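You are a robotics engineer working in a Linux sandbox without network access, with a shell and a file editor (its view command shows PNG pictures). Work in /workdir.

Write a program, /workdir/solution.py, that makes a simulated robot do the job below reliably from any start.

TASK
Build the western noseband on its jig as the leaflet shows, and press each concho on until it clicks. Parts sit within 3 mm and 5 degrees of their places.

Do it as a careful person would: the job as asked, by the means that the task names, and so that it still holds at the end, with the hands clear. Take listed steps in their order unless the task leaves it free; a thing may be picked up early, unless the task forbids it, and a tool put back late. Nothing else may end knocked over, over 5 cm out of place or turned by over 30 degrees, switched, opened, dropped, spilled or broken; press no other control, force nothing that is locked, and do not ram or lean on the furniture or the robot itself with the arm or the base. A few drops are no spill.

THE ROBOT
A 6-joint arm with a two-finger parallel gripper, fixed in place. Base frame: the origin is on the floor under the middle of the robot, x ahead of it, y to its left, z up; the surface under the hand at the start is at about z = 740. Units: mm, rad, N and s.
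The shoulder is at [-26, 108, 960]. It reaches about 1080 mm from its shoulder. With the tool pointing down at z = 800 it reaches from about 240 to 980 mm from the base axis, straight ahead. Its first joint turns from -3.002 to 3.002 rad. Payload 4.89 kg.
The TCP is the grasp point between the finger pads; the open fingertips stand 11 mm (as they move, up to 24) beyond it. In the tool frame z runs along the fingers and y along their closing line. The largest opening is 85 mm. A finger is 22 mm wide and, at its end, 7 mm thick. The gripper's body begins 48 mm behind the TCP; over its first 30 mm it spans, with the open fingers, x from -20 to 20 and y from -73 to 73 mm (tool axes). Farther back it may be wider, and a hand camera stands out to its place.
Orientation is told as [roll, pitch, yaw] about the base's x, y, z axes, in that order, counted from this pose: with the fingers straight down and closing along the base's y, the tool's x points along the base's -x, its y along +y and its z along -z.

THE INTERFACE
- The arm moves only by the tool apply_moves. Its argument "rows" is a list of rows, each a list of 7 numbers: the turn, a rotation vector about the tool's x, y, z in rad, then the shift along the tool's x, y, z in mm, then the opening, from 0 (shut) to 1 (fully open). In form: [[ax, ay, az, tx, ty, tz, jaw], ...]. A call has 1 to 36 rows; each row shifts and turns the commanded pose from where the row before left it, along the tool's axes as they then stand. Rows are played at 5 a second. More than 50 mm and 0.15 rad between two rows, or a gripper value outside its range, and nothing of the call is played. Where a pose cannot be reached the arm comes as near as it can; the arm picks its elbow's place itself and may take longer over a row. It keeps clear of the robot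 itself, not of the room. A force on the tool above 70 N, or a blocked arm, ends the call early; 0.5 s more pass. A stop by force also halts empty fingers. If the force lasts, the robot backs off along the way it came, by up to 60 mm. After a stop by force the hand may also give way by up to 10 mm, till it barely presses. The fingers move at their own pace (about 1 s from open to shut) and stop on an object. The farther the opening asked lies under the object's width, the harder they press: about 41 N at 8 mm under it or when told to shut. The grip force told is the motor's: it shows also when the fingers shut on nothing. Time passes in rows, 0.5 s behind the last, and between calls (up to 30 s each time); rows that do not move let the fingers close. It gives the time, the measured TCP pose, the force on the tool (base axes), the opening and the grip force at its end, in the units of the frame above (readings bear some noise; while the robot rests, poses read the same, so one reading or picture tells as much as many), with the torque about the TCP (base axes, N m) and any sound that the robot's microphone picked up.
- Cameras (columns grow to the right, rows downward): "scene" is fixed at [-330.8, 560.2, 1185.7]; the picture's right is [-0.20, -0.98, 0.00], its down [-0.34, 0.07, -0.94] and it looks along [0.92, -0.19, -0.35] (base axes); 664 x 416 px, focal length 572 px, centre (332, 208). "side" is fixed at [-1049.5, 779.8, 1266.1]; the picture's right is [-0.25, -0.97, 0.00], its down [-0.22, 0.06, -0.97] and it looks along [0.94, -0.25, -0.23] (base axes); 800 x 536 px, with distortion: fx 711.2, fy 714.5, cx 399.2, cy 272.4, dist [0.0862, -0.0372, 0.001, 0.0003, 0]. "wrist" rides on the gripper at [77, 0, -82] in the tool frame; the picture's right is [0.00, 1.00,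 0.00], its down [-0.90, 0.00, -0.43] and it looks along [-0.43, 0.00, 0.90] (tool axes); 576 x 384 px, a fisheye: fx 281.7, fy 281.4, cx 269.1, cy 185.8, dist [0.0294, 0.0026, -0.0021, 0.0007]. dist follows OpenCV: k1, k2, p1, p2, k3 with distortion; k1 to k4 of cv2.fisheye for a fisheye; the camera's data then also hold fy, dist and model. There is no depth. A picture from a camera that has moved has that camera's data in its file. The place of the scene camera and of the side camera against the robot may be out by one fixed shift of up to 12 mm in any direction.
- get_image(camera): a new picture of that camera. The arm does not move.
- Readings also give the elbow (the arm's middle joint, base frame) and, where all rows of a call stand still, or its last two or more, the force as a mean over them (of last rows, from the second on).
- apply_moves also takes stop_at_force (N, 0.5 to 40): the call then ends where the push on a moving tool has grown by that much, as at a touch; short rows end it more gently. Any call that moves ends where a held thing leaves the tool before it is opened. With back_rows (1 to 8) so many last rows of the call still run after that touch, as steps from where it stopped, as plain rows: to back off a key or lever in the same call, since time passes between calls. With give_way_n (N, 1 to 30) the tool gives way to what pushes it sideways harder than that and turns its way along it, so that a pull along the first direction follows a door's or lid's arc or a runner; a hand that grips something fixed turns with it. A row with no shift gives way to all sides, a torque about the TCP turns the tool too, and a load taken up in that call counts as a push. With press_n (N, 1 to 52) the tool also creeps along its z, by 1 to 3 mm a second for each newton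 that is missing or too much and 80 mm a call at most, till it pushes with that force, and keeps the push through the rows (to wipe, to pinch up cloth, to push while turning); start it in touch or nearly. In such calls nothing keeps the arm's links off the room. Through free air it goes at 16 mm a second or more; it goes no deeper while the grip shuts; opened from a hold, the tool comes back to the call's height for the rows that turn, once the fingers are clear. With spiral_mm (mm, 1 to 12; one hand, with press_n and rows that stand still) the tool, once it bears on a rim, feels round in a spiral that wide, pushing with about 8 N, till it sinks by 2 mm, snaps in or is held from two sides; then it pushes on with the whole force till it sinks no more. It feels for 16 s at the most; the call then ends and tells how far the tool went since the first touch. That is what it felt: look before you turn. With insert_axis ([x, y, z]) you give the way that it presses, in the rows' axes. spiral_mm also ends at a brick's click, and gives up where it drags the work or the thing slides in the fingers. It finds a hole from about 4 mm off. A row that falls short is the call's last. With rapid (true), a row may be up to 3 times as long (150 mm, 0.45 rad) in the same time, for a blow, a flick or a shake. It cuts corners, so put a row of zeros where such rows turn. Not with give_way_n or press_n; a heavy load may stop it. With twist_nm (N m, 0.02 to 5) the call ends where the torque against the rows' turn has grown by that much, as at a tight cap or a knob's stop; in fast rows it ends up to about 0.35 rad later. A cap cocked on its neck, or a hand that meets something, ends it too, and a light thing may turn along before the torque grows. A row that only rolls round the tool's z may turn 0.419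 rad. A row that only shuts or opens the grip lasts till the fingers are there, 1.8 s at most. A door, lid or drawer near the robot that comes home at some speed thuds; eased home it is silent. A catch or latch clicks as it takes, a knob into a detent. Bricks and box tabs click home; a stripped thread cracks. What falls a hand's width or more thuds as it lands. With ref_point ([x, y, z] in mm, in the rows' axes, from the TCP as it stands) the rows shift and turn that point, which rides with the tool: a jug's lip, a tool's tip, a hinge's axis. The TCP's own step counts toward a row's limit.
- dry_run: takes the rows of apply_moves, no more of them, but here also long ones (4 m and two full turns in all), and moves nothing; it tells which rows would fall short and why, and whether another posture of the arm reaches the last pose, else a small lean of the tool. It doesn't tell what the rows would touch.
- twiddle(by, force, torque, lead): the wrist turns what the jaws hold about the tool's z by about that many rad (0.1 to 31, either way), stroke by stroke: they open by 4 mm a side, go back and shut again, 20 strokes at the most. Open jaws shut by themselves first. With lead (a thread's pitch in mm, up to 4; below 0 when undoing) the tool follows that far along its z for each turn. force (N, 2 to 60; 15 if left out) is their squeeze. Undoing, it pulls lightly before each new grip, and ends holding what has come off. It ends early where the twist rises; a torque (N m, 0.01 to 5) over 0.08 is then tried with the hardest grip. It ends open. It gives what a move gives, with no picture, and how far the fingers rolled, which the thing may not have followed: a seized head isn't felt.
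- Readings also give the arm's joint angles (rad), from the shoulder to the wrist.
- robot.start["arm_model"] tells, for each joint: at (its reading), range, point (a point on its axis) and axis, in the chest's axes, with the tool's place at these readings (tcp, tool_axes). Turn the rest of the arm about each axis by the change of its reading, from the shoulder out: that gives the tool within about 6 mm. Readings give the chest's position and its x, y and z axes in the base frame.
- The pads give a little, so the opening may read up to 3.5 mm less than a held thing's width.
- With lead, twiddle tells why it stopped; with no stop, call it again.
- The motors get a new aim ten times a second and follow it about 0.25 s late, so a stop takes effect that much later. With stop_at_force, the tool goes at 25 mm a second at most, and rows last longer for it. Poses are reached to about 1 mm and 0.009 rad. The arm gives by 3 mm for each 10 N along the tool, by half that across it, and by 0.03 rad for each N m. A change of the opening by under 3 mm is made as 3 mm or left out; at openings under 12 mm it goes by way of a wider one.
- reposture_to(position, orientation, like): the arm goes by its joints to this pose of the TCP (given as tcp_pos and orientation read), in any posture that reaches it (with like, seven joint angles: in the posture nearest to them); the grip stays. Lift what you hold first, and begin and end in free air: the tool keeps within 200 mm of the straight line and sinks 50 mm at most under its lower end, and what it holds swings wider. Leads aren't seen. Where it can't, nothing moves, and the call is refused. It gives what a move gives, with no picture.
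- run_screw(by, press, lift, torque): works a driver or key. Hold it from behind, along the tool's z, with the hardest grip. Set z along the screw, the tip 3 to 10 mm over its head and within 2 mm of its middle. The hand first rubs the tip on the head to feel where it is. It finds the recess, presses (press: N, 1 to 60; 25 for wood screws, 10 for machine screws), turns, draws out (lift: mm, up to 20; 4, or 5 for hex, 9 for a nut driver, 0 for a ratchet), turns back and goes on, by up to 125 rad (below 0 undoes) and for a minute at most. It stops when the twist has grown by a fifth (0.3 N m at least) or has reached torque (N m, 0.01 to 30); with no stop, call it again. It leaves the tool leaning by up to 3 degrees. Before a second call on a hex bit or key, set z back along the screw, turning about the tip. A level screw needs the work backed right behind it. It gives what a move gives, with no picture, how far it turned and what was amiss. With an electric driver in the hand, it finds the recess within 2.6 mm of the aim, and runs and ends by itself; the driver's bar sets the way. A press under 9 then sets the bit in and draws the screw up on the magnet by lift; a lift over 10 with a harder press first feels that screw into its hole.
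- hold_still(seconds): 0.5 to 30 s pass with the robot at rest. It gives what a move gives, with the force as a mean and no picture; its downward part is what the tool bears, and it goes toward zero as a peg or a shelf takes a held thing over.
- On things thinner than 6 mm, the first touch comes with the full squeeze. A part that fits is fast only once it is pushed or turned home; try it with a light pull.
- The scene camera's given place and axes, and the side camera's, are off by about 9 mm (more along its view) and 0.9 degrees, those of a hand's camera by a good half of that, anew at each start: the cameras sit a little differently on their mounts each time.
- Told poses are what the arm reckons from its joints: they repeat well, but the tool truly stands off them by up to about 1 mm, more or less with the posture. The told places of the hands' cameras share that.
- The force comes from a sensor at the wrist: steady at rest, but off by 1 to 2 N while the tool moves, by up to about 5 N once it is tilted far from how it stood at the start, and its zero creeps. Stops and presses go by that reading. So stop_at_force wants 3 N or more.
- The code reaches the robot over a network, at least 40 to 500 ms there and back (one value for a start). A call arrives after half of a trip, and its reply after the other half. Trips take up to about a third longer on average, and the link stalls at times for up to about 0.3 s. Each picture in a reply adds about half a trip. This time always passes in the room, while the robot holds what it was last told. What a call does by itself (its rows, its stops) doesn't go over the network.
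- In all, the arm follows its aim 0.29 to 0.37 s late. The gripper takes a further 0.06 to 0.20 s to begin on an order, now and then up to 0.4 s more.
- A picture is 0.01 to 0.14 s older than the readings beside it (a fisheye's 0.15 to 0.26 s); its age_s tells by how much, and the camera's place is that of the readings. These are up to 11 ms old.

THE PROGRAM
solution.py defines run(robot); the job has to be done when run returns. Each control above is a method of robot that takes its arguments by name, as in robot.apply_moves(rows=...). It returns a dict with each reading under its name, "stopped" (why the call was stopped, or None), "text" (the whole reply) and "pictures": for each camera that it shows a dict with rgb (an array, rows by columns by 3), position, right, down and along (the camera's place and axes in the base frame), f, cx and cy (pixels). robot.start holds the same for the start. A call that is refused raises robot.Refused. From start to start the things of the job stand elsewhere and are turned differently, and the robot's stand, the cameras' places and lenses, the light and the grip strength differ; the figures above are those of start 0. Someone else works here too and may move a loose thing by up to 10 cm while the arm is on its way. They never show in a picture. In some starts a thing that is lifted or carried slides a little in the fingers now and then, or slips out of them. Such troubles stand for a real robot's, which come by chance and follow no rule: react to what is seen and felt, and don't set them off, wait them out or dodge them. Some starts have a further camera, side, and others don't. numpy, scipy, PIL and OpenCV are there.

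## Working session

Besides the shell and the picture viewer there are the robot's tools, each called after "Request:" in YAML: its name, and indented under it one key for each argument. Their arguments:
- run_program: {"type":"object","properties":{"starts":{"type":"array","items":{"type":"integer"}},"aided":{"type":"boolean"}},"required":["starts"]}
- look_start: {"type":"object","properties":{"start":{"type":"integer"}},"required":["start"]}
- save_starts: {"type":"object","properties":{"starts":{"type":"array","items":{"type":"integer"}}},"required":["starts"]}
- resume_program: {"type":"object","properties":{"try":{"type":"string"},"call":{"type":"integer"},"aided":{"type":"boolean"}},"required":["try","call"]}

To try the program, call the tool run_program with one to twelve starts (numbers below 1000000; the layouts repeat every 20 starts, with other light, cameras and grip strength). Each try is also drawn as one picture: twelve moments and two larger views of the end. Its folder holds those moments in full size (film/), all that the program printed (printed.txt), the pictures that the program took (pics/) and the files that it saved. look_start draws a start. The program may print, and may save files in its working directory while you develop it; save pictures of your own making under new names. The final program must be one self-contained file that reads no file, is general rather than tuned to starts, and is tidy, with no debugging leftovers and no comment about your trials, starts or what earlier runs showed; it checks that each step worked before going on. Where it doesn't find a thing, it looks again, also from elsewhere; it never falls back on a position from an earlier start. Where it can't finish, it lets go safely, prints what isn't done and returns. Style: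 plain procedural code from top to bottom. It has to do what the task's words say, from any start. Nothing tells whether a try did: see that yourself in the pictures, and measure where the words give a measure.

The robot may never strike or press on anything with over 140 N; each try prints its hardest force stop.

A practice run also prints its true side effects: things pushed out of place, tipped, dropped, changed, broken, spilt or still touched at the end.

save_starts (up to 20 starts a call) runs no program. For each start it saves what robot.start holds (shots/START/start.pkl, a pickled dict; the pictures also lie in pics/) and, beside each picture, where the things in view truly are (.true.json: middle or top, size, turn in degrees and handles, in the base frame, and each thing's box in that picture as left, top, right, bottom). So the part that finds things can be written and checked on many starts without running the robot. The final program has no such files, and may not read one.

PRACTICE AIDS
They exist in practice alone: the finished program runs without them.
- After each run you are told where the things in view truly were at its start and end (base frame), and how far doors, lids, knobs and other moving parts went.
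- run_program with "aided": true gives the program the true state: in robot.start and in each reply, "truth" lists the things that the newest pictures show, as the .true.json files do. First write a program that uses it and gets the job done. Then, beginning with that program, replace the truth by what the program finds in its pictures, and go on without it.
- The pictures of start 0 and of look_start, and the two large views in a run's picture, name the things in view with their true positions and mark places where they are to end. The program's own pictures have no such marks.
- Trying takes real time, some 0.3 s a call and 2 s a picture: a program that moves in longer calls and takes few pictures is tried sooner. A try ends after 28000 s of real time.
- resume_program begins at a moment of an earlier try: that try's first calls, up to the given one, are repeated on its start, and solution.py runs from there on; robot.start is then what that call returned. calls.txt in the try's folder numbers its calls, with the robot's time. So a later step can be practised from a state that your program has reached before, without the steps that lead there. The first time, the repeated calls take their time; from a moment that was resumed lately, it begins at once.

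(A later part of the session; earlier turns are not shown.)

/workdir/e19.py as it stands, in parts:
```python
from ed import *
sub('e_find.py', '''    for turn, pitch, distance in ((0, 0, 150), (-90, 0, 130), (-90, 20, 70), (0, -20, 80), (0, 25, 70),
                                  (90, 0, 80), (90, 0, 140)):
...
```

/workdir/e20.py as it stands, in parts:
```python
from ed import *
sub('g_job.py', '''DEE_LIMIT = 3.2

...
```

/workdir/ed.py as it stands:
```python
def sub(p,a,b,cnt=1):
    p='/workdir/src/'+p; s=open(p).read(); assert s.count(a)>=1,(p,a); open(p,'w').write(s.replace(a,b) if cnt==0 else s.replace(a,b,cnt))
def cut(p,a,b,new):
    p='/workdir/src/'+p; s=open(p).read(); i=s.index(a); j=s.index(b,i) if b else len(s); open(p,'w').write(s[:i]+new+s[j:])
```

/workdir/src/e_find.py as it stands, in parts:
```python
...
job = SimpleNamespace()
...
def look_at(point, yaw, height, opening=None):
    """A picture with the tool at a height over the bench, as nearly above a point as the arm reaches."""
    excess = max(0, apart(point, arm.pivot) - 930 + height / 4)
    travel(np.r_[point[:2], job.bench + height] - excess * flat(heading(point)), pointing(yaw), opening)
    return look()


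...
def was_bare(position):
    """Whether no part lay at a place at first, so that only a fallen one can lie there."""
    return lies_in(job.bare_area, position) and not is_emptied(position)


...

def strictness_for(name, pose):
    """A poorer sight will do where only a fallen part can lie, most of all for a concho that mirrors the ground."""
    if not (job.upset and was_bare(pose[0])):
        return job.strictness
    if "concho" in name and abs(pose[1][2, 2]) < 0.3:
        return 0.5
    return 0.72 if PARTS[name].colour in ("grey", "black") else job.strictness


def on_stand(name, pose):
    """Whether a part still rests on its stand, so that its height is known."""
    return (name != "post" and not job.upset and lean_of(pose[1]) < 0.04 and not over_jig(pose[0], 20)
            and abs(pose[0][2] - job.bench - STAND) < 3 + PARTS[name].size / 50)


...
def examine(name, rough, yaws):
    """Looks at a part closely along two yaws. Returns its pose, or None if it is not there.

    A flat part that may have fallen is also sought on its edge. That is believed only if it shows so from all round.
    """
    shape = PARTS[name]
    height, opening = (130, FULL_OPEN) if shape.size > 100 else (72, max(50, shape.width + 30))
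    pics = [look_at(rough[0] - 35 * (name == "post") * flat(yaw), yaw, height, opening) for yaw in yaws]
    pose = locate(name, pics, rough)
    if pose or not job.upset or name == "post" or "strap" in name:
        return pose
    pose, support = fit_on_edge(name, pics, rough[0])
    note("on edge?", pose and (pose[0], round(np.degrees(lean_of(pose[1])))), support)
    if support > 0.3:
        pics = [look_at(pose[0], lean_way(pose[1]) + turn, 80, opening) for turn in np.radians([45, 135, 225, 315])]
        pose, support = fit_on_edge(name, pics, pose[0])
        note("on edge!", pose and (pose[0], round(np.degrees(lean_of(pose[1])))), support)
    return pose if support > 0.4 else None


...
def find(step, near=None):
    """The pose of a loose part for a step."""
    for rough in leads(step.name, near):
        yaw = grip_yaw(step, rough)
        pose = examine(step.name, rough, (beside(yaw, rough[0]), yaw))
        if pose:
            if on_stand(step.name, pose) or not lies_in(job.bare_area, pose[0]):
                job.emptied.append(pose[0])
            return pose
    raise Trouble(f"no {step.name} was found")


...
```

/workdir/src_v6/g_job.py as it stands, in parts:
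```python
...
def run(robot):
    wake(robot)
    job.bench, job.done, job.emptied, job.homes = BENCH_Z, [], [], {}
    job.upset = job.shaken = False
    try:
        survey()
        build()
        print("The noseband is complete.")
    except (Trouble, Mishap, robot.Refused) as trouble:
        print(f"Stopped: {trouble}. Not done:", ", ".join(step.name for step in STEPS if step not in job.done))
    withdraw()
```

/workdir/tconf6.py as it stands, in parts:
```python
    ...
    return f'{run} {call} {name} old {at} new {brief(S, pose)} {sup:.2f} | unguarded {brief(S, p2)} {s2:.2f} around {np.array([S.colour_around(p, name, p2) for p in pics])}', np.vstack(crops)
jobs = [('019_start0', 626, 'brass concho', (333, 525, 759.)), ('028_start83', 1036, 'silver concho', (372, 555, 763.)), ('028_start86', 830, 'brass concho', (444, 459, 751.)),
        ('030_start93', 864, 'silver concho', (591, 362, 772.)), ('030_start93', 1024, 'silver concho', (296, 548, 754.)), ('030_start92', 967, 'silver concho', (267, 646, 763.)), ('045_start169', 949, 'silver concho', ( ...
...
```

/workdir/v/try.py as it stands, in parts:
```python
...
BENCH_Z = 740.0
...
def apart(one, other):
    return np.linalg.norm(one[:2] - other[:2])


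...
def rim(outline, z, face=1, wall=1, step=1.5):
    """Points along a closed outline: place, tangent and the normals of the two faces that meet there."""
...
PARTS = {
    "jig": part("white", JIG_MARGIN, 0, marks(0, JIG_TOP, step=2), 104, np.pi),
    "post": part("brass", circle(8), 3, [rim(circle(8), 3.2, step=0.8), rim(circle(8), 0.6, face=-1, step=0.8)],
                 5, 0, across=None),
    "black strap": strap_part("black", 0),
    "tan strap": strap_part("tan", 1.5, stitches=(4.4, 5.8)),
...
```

View /workdir/v/views.png

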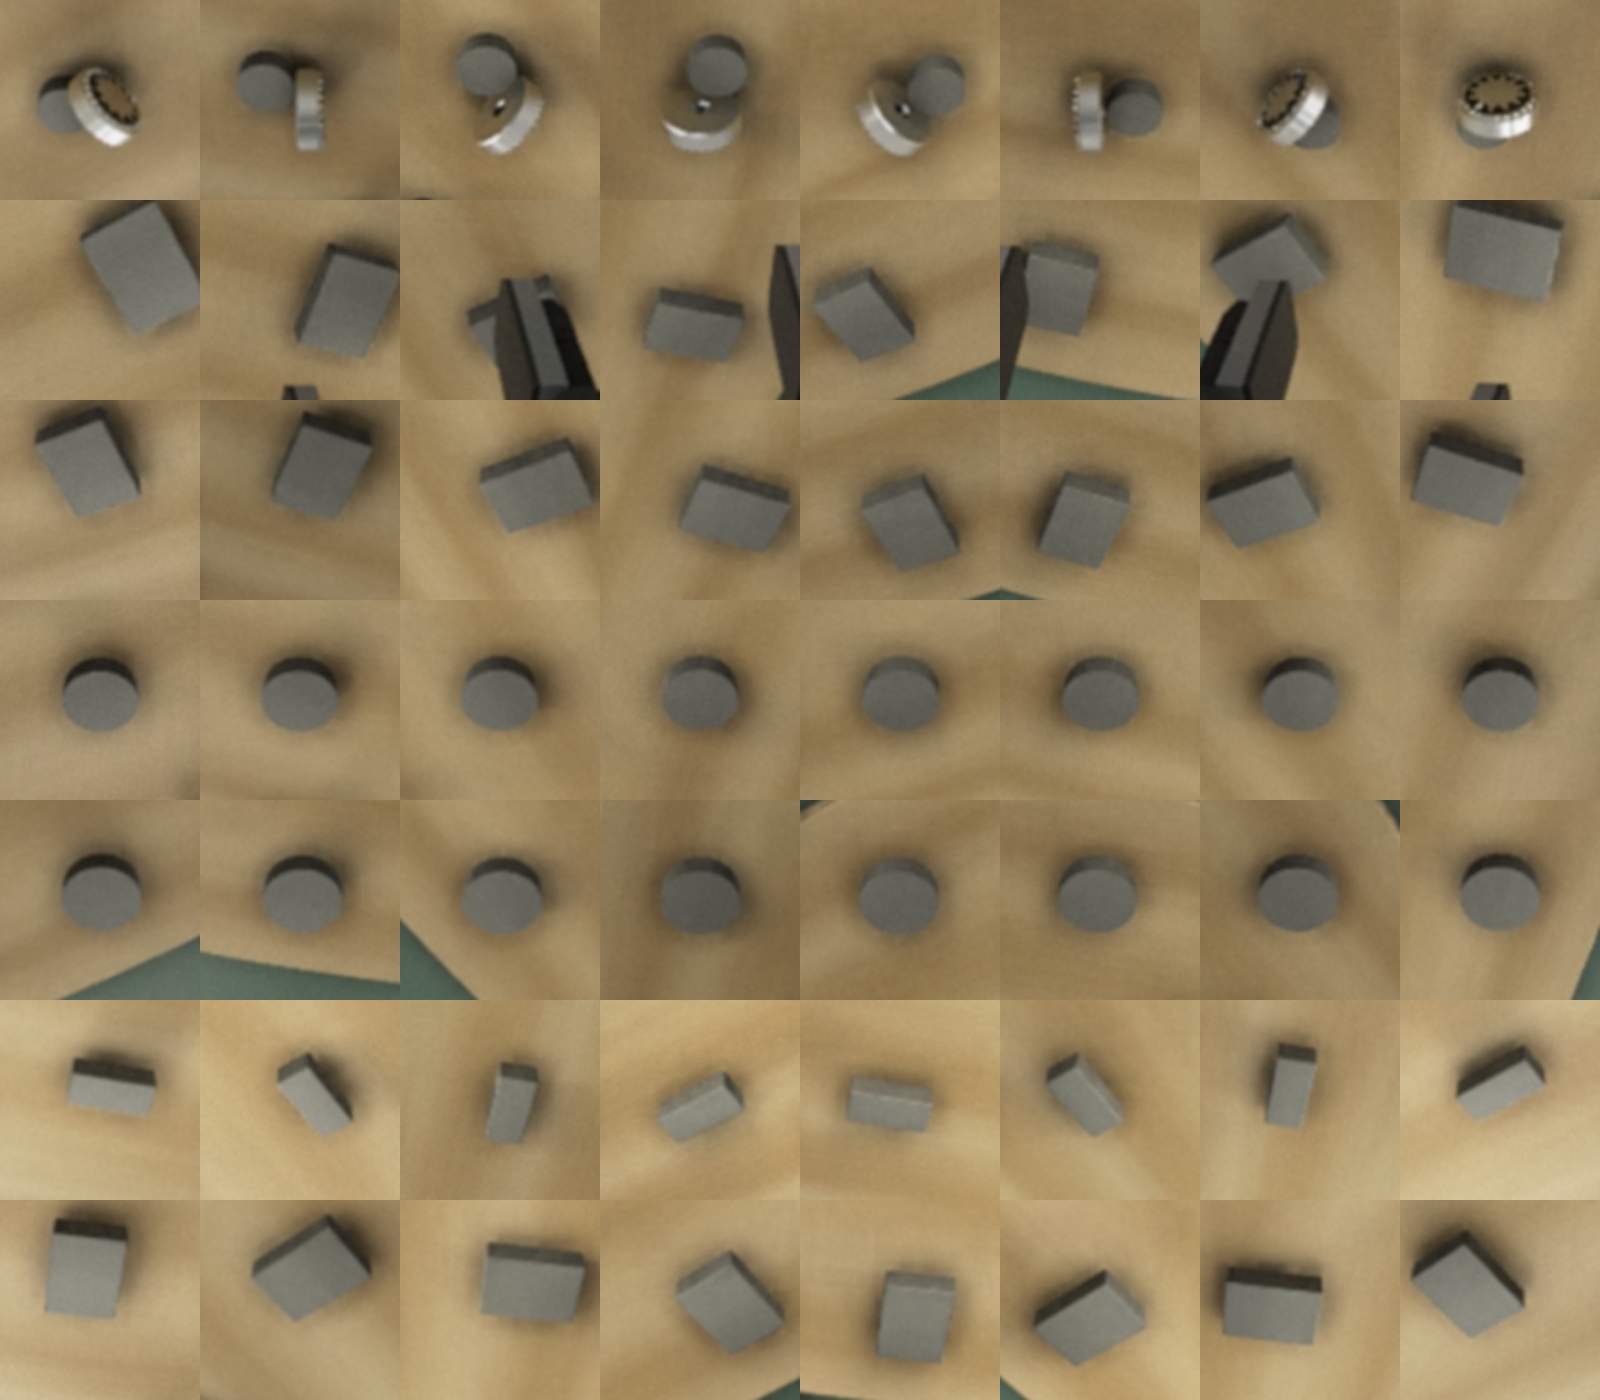

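```bash
cd /workdir && sed -i "s/('019_start0', 626, 'brass concho', (333, 525, 759.)), //" tconf6.py && python3 tconf6.py
```

```text
028_start83 1036 silver concho old (372, 555, 763.0) new [372.4 555.2 762.8] lean 93 way 138 0.51 | unguarded [372.4 555.2 762.8] lean 93 way 138 0.51 around [0. 0.]
028_start86 830 brass concho old (444, 459, 751.0) new [448.6 455.  750.8] lean 86 way 129 0.62 | unguarded [448.6 455.  750.8] lean 86 way 129 0.62 around [0. 0.]
030_start93 864 silver concho old (591, 362, 772.0) new None 0.00 | unguarded [605.  362.9 753.7] lean 86 way -43 0.20 around [0.37 0.56]
030_start93 1024 silver concho old (296, 548, 754.0) new [297.7 548.8 752.4] lean 96 way -141 0.28 | unguarded [301.2 550.7 752.4] lean 70 way 44 0.34 around [0.32 0.32]
030_start92 967 silver concho old (267, 646, 763.0) new [271.6 648.7 753.1] lean 83 way 152 0.30 | unguarded [271.6 648.7 753.1] lean 83 way 152 0.30 around [0.   0.16]
045_start169 949 silver concho old (492, 420, 759.0) new [494.1 419.2 752.9] lean 90 way 120 0.38 | unguarded [494.1 419.2 752.9] lean 90 way 120 0.38 around [0. 0.]
050_start196 737 brass concho old (535, 457, 753.0) new [534.7 456.9 752.8] lean 91 way 118 0.58 | unguarded [534.7 456.9 752.8] lean 91 way 118 0.58 around [0. 0.]
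```

View /workdir/v/views.png

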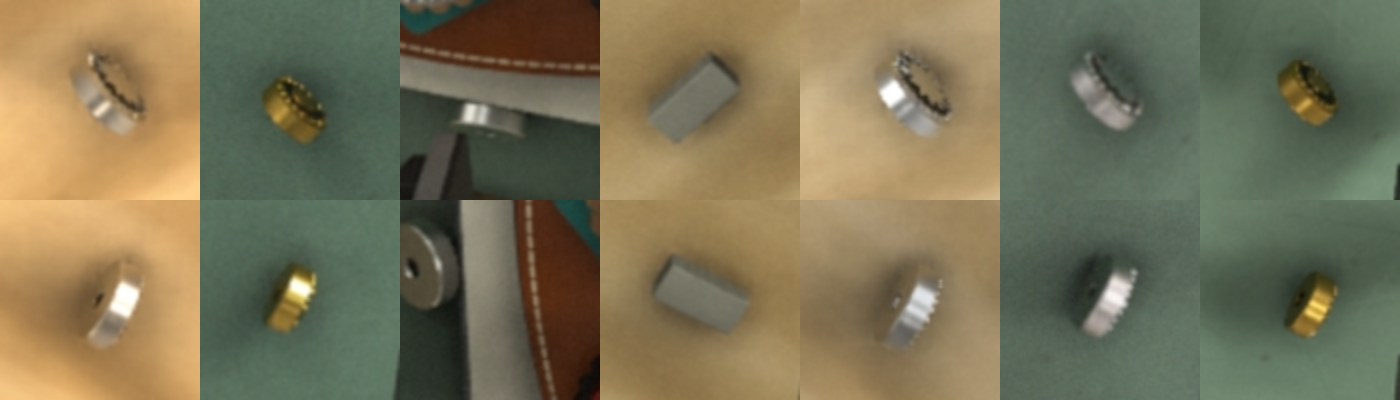

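```bash
cd /workdir && python3 - <<'E'
from ed import *
cut('e_find.py', 'def strictness_for', 'def on_stand', '''def strictness_for(name, pose):
    """A poorer sight will do where only a fallen part can lie, most of all for a concho just set down on its rim."""
    if job.spot is not None and apart(pose[0], job.spot) < 30 and "concho" in name and abs(pose[1][2, 2]) < 0.3:
        return 0.5
    return 0.72 if job.upset and was_bare(pose[0]) and PARTS[name].colour in ("grey", "black") else job.strictness


''')
sub('e_find.py', '    if support > 0.3:\n        pics = [look_at(pose[0], lean_way', '    if support > 0.26:\n        pics = [look_at(pose[0], lean_way')
sub('e_find.py', 'return pose if support > 0.4 else None', 'return pose if support > 0.34 else None')
sub('g_job.py', 'job.bench, job.done, job.emptied, job.homes = BENCH_Z, [], [], {}', 'job.bench, job.done, job.emptied, job.homes, job.spot = BENCH_Z, [], [], {}, None')
E
grep -n "job.strictness\|job.step\b" src/*.py
```

```text
src/e_find.py:193:    return (any(apart(seat_of(step)[0], position) < within for step in alike if step.along != job.step.along)
src/e_find.py:212:    kept, within = [], 9 if job.strictness == 1 else 0
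src/e_find.py:292:    return 0.72 if job.upset and was_bare(pose[0]) and PARTS[name].colour in ("grey", "black") else job.strictness
src/e_find.py:376:        job.pics, job.leads, job.strictness, job.upset = sweep(turn), {}, 0.8 if turn else 1.0, True
src/g_job.py:27:    job.step, job.blocked, job.spot, job.strictness, arm.clicked = step, 0, None, 1.0, False
src/g_job.py:121:        job.step, job.blocked, job.spot = stray[0], attempt, None
```

```bash
cd /workdir && python3 - <<'E'
from ed import *
sub('g_job.py', 'job.bench, job.done, job.emptied, job.homes, job.spot = BENCH_Z, [], [], {}, None', 'job.bench, job.done, job.emptied, job.homes = BENCH_Z, [], [], {}')
sub('e_find.py', '''                job.emptied.append(pose[0])
''', '''                stands = (-52, 52) if "strap" in step.name else (0,)
                job.emptied += [pose[0] + along * pose[1][:, 0] for along in stands]
''')
E
./final.sh && awk 'length>120' solution.py | head; python3 -m pyflakes solution.py 2>&1 | head; python3 - <<'E'
import re,ast
s=open('/workdir/solution.py').read()
t=ast.parse(s)
names=[n.name for n in t.body if isinstance(n,(ast.FunctionDef,ast.ClassDef))]+[x.id for n in t.body if isinstance(n,ast.Assign) for tt in n.targets for x in ast.walk(tt) if isinstance(x,ast.Name)]
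print([n for n in names if len(re.findall(r'\b'+n+r'\b',s))<2]); print(len(s.split('\n')))
E
diff <(cat v/final_056.py) solution.py; cp -r src src_v7; cp solution.py v/final_064.py
```

```text
final built
python3.13: No module named pyflakes
[]
1682
21c21
< POST_LYING, FALLEN = np.radians(109), np.radians(25)
---
> POST_LYING, ON_EDGE, FALLEN = np.radians([109, 80, 25])
511a512,517
> def grain(image):
>     """The run of the edges in an image, as complex numbers with twice the angle of the edges' normals."""
>     down, right = np.gradient(image, axis=(0, 1))
>     return ((right + 1j * down) ** 2).sum(-1)
> 
> 
514,517d519
<     def grain(image):
<         down, right = np.gradient(image, axis=(0, 1))
<         return ((right + 1j * down) ** 2).sum(-1)
< 
585a588,617
> def outline_fit(pic, shape, centre, rots, grid):
>     """How well a part's edges show in a picture, for each of its turns and each place of a grid round centre."""
>     focus, blur = project(pic, centre), 1 + shape.size / 25
>     edge = grain(cv2.getRectSubPix(pic.contrast[..., 0], (361, 361), tuple(focus.tolist()))[..., None])
>     edge = edge / (abs(edge) + 4)
>     edge = [cv2.GaussianBlur(layer.astype(np.float32), (0, 0), blur)[::2, ::2] for layer in (edge.real, edge.imag)]
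>     cells, scores = (project(pic, grid) - focus + 180) / 2, []
>     for rot in rots:
>         pixels, normals, shown = edges_in(pic, shape.edges, (centre, rot))
>         columns, rows = np.clip((pixels[shown] - focus) / 2 + 45, 0, 90).round().astype(int).T
>         pattern = np.zeros((91, 91), complex)
>         np.add.at(pattern, (rows, columns), (normals[shown] @ [1, 1j]) ** 2 / max(shown.sum(), 1))
>         fit = cv2.filter2D(edge[0], -1, pattern.real) + cv2.filter2D(edge[1], -1, pattern.imag)
>         scores.append(sample(fit, cells))
>     return np.array(scores)
> 
> 
> def spot_on_edge(name, pics, near, grounds, lean):
>     """Rough poses of a flat part that stands on its edge, at one of some heights and with a lean, the best first."""
>     shape = PARTS[name]
>     sides = (shape.across, -shape.across) if shape.across else (0.0,)
>     rots = [tilted(lean, toward) @ turn_z(toward + side) for side in sides for toward in np.arange(30) * np.pi / 15]
>     centres = [np.r_[near[:2], ground - (shape.edges[:, 0] @ rots[0][2]).min()] for ground in grounds]
>     grid = np.vstack([level_grid(centre, 26, 1.0) for centre in centres])
>     own = np.mean([sample(cv2.blur(colour_map(pic, shape.colour), (25, 25)), project(pic, grid)) for pic in pics], 0)
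>     scores = sum(outline_fit(pic, shape, np.mean(centres, 0), rots, grid) for pic in pics) * (own > 0.25)
>     scores = scores.reshape(len(rots), -1)
>     return [(grid.reshape(-1, 3)[scores[k].argmax()], rots[k]) for k in np.argsort(-scores.max(1))[:4]]
> 
> 
595a628,635
> def colour_around(pic, name, pose):
>     """How much of what shows just outside a part has the part's own colour."""
>     free = clear_view(pic)
>     body = cv2.fillConvexPoly(0 * free, cv2.convexHull(project(pic, body_of(name, pose)).astype(np.int32)), 1)
>     ring = free * (cv2.dilate(body, np.ones((21, 21))) - cv2.dilate(body, np.ones((7, 7))))
>     return (ring * colour_map(pic, PARTS[name].colour)).sum() / max(ring.sum(), 1)
> 
> 
946a987,1000
> def stands_out(name, pics, pose):
>     """Whether a part's colour shows at a pose and not all round it."""
>     return (max(colour_share(pic, name, pose) for pic in pics) > 0.3
>             and max(colour_around(pic, name, pose) for pic in pics) < 0.33)
> 
> 
> def fit_on_edge(name, pics, near):
>     """The best pose of a flat part that stands on its edge near a place, and its support."""
>     grounds = job.bench + np.array([0, BOARD, JIG_HEIGHT + 3][:2 + over_jig(near, 10)])
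>     starts = [start for lean in (1.25, np.pi / 2) for start in spot_on_edge(name, pics, near, grounds, lean)
>               if stands_out(name, pics, start)]
>     return best_fit(name, pics, starts) if starts else (None, 0.0)
> 
> 
948,951c1002,1003
<     """A poorer sight will do where only a fallen part can lie, most of all for a concho that mirrors the ground."""
<     if not (job.upset and was_bare(pose[0])):
<         return job.strictness
<     if "concho" in name and abs(pose[1][2, 2]) < 0.3:
---
>     """A poorer sight will do where only a fallen part can lie, most of all for a concho just set down on its rim."""
>     if job.spot is not None and apart(pose[0], job.spot) < 30 and "concho" in name and abs(pose[1][2, 2]) < 0.3:
953c1005
<     return 0.72 if PARTS[name].colour in ("grey", "black") else job.strictness
---
>     return 0.72 if job.upset and was_bare(pose[0]) and PARTS[name].colour in ("grey", "black") else job.strictness
988c1040,1043
<     """Looks at a part closely along two yaws. Returns its pose, or None if it is not there."""
---
>     """Looks at a part closely along two yaws. Returns its pose, or None if it is not there.
> 
>     A flat part that may have fallen is also sought on its edge. That is believed only if it shows so from all round.
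>     """
992c1047,1054
<     return locate(name, pics, rough)
---
>     pose = locate(name, pics, rough)
>     if pose or not job.upset or name == "post" or "strap" in name:
>         return pose
>     pose, support = fit_on_edge(name, pics, rough[0])
>     if support > 0.26:
>         pics = [look_at(pose[0], lean_way(pose[1]) + turn, 80, opening) for turn in np.radians([45, 135, 225, 315])]
>         pose, support = fit_on_edge(name, pics, pose[0])
>     return pose if support > 0.34 else None
1035c1097,1098
<                 job.emptied.append(pose[0])
---
>                 stands = (-52, 52) if "strap" in step.name else (0,)
>                 job.emptied += [pose[0] + along * pose[1][:, 0] for along in stands]
1231a1295,1310
> def topple(name, pose):
>     """Pushes a flat part that stands on its edge back toward where it lay at first, so that it lands face up.
> 
>     Returns about where it lies.
>     """
>     inside = lambda point: apart(nearest_in(job.bare_area, point), point)
>     way = max((flat(lean_way(pose[1]) + turn) for turn in (0, np.pi)), key=lambda way: inside(pose[0] + 15 * way))
>     top = body_of(name, pose)[:, 2].max()
>     start = np.r_[pose[0][:2], max(top - 10, pose[0][2] + 4) + finger_reach(0)] - 22 * way
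>     yaw = nearest_yaw(lean_way(pose[1]), np.pi / 2, heading(start))
>     travel(start + 40 * UP, within_reach(start - finger_reach(0) * UP, pointing(yaw)), opening=0)
>     feel_down(start, 5, 4, 0)
>     move(arm.position + 34 * way, step=4, rest=1, touch=5)
>     return pose[0] + 10 * way - 8 * UP, np.eye(3)
> 
> 
1233a1313,1314
>     if lean_of(pose[1]) > ON_EDGE and step.name != "post" and "concho" not in step.name:
>         return topple(step.name, pose)
```

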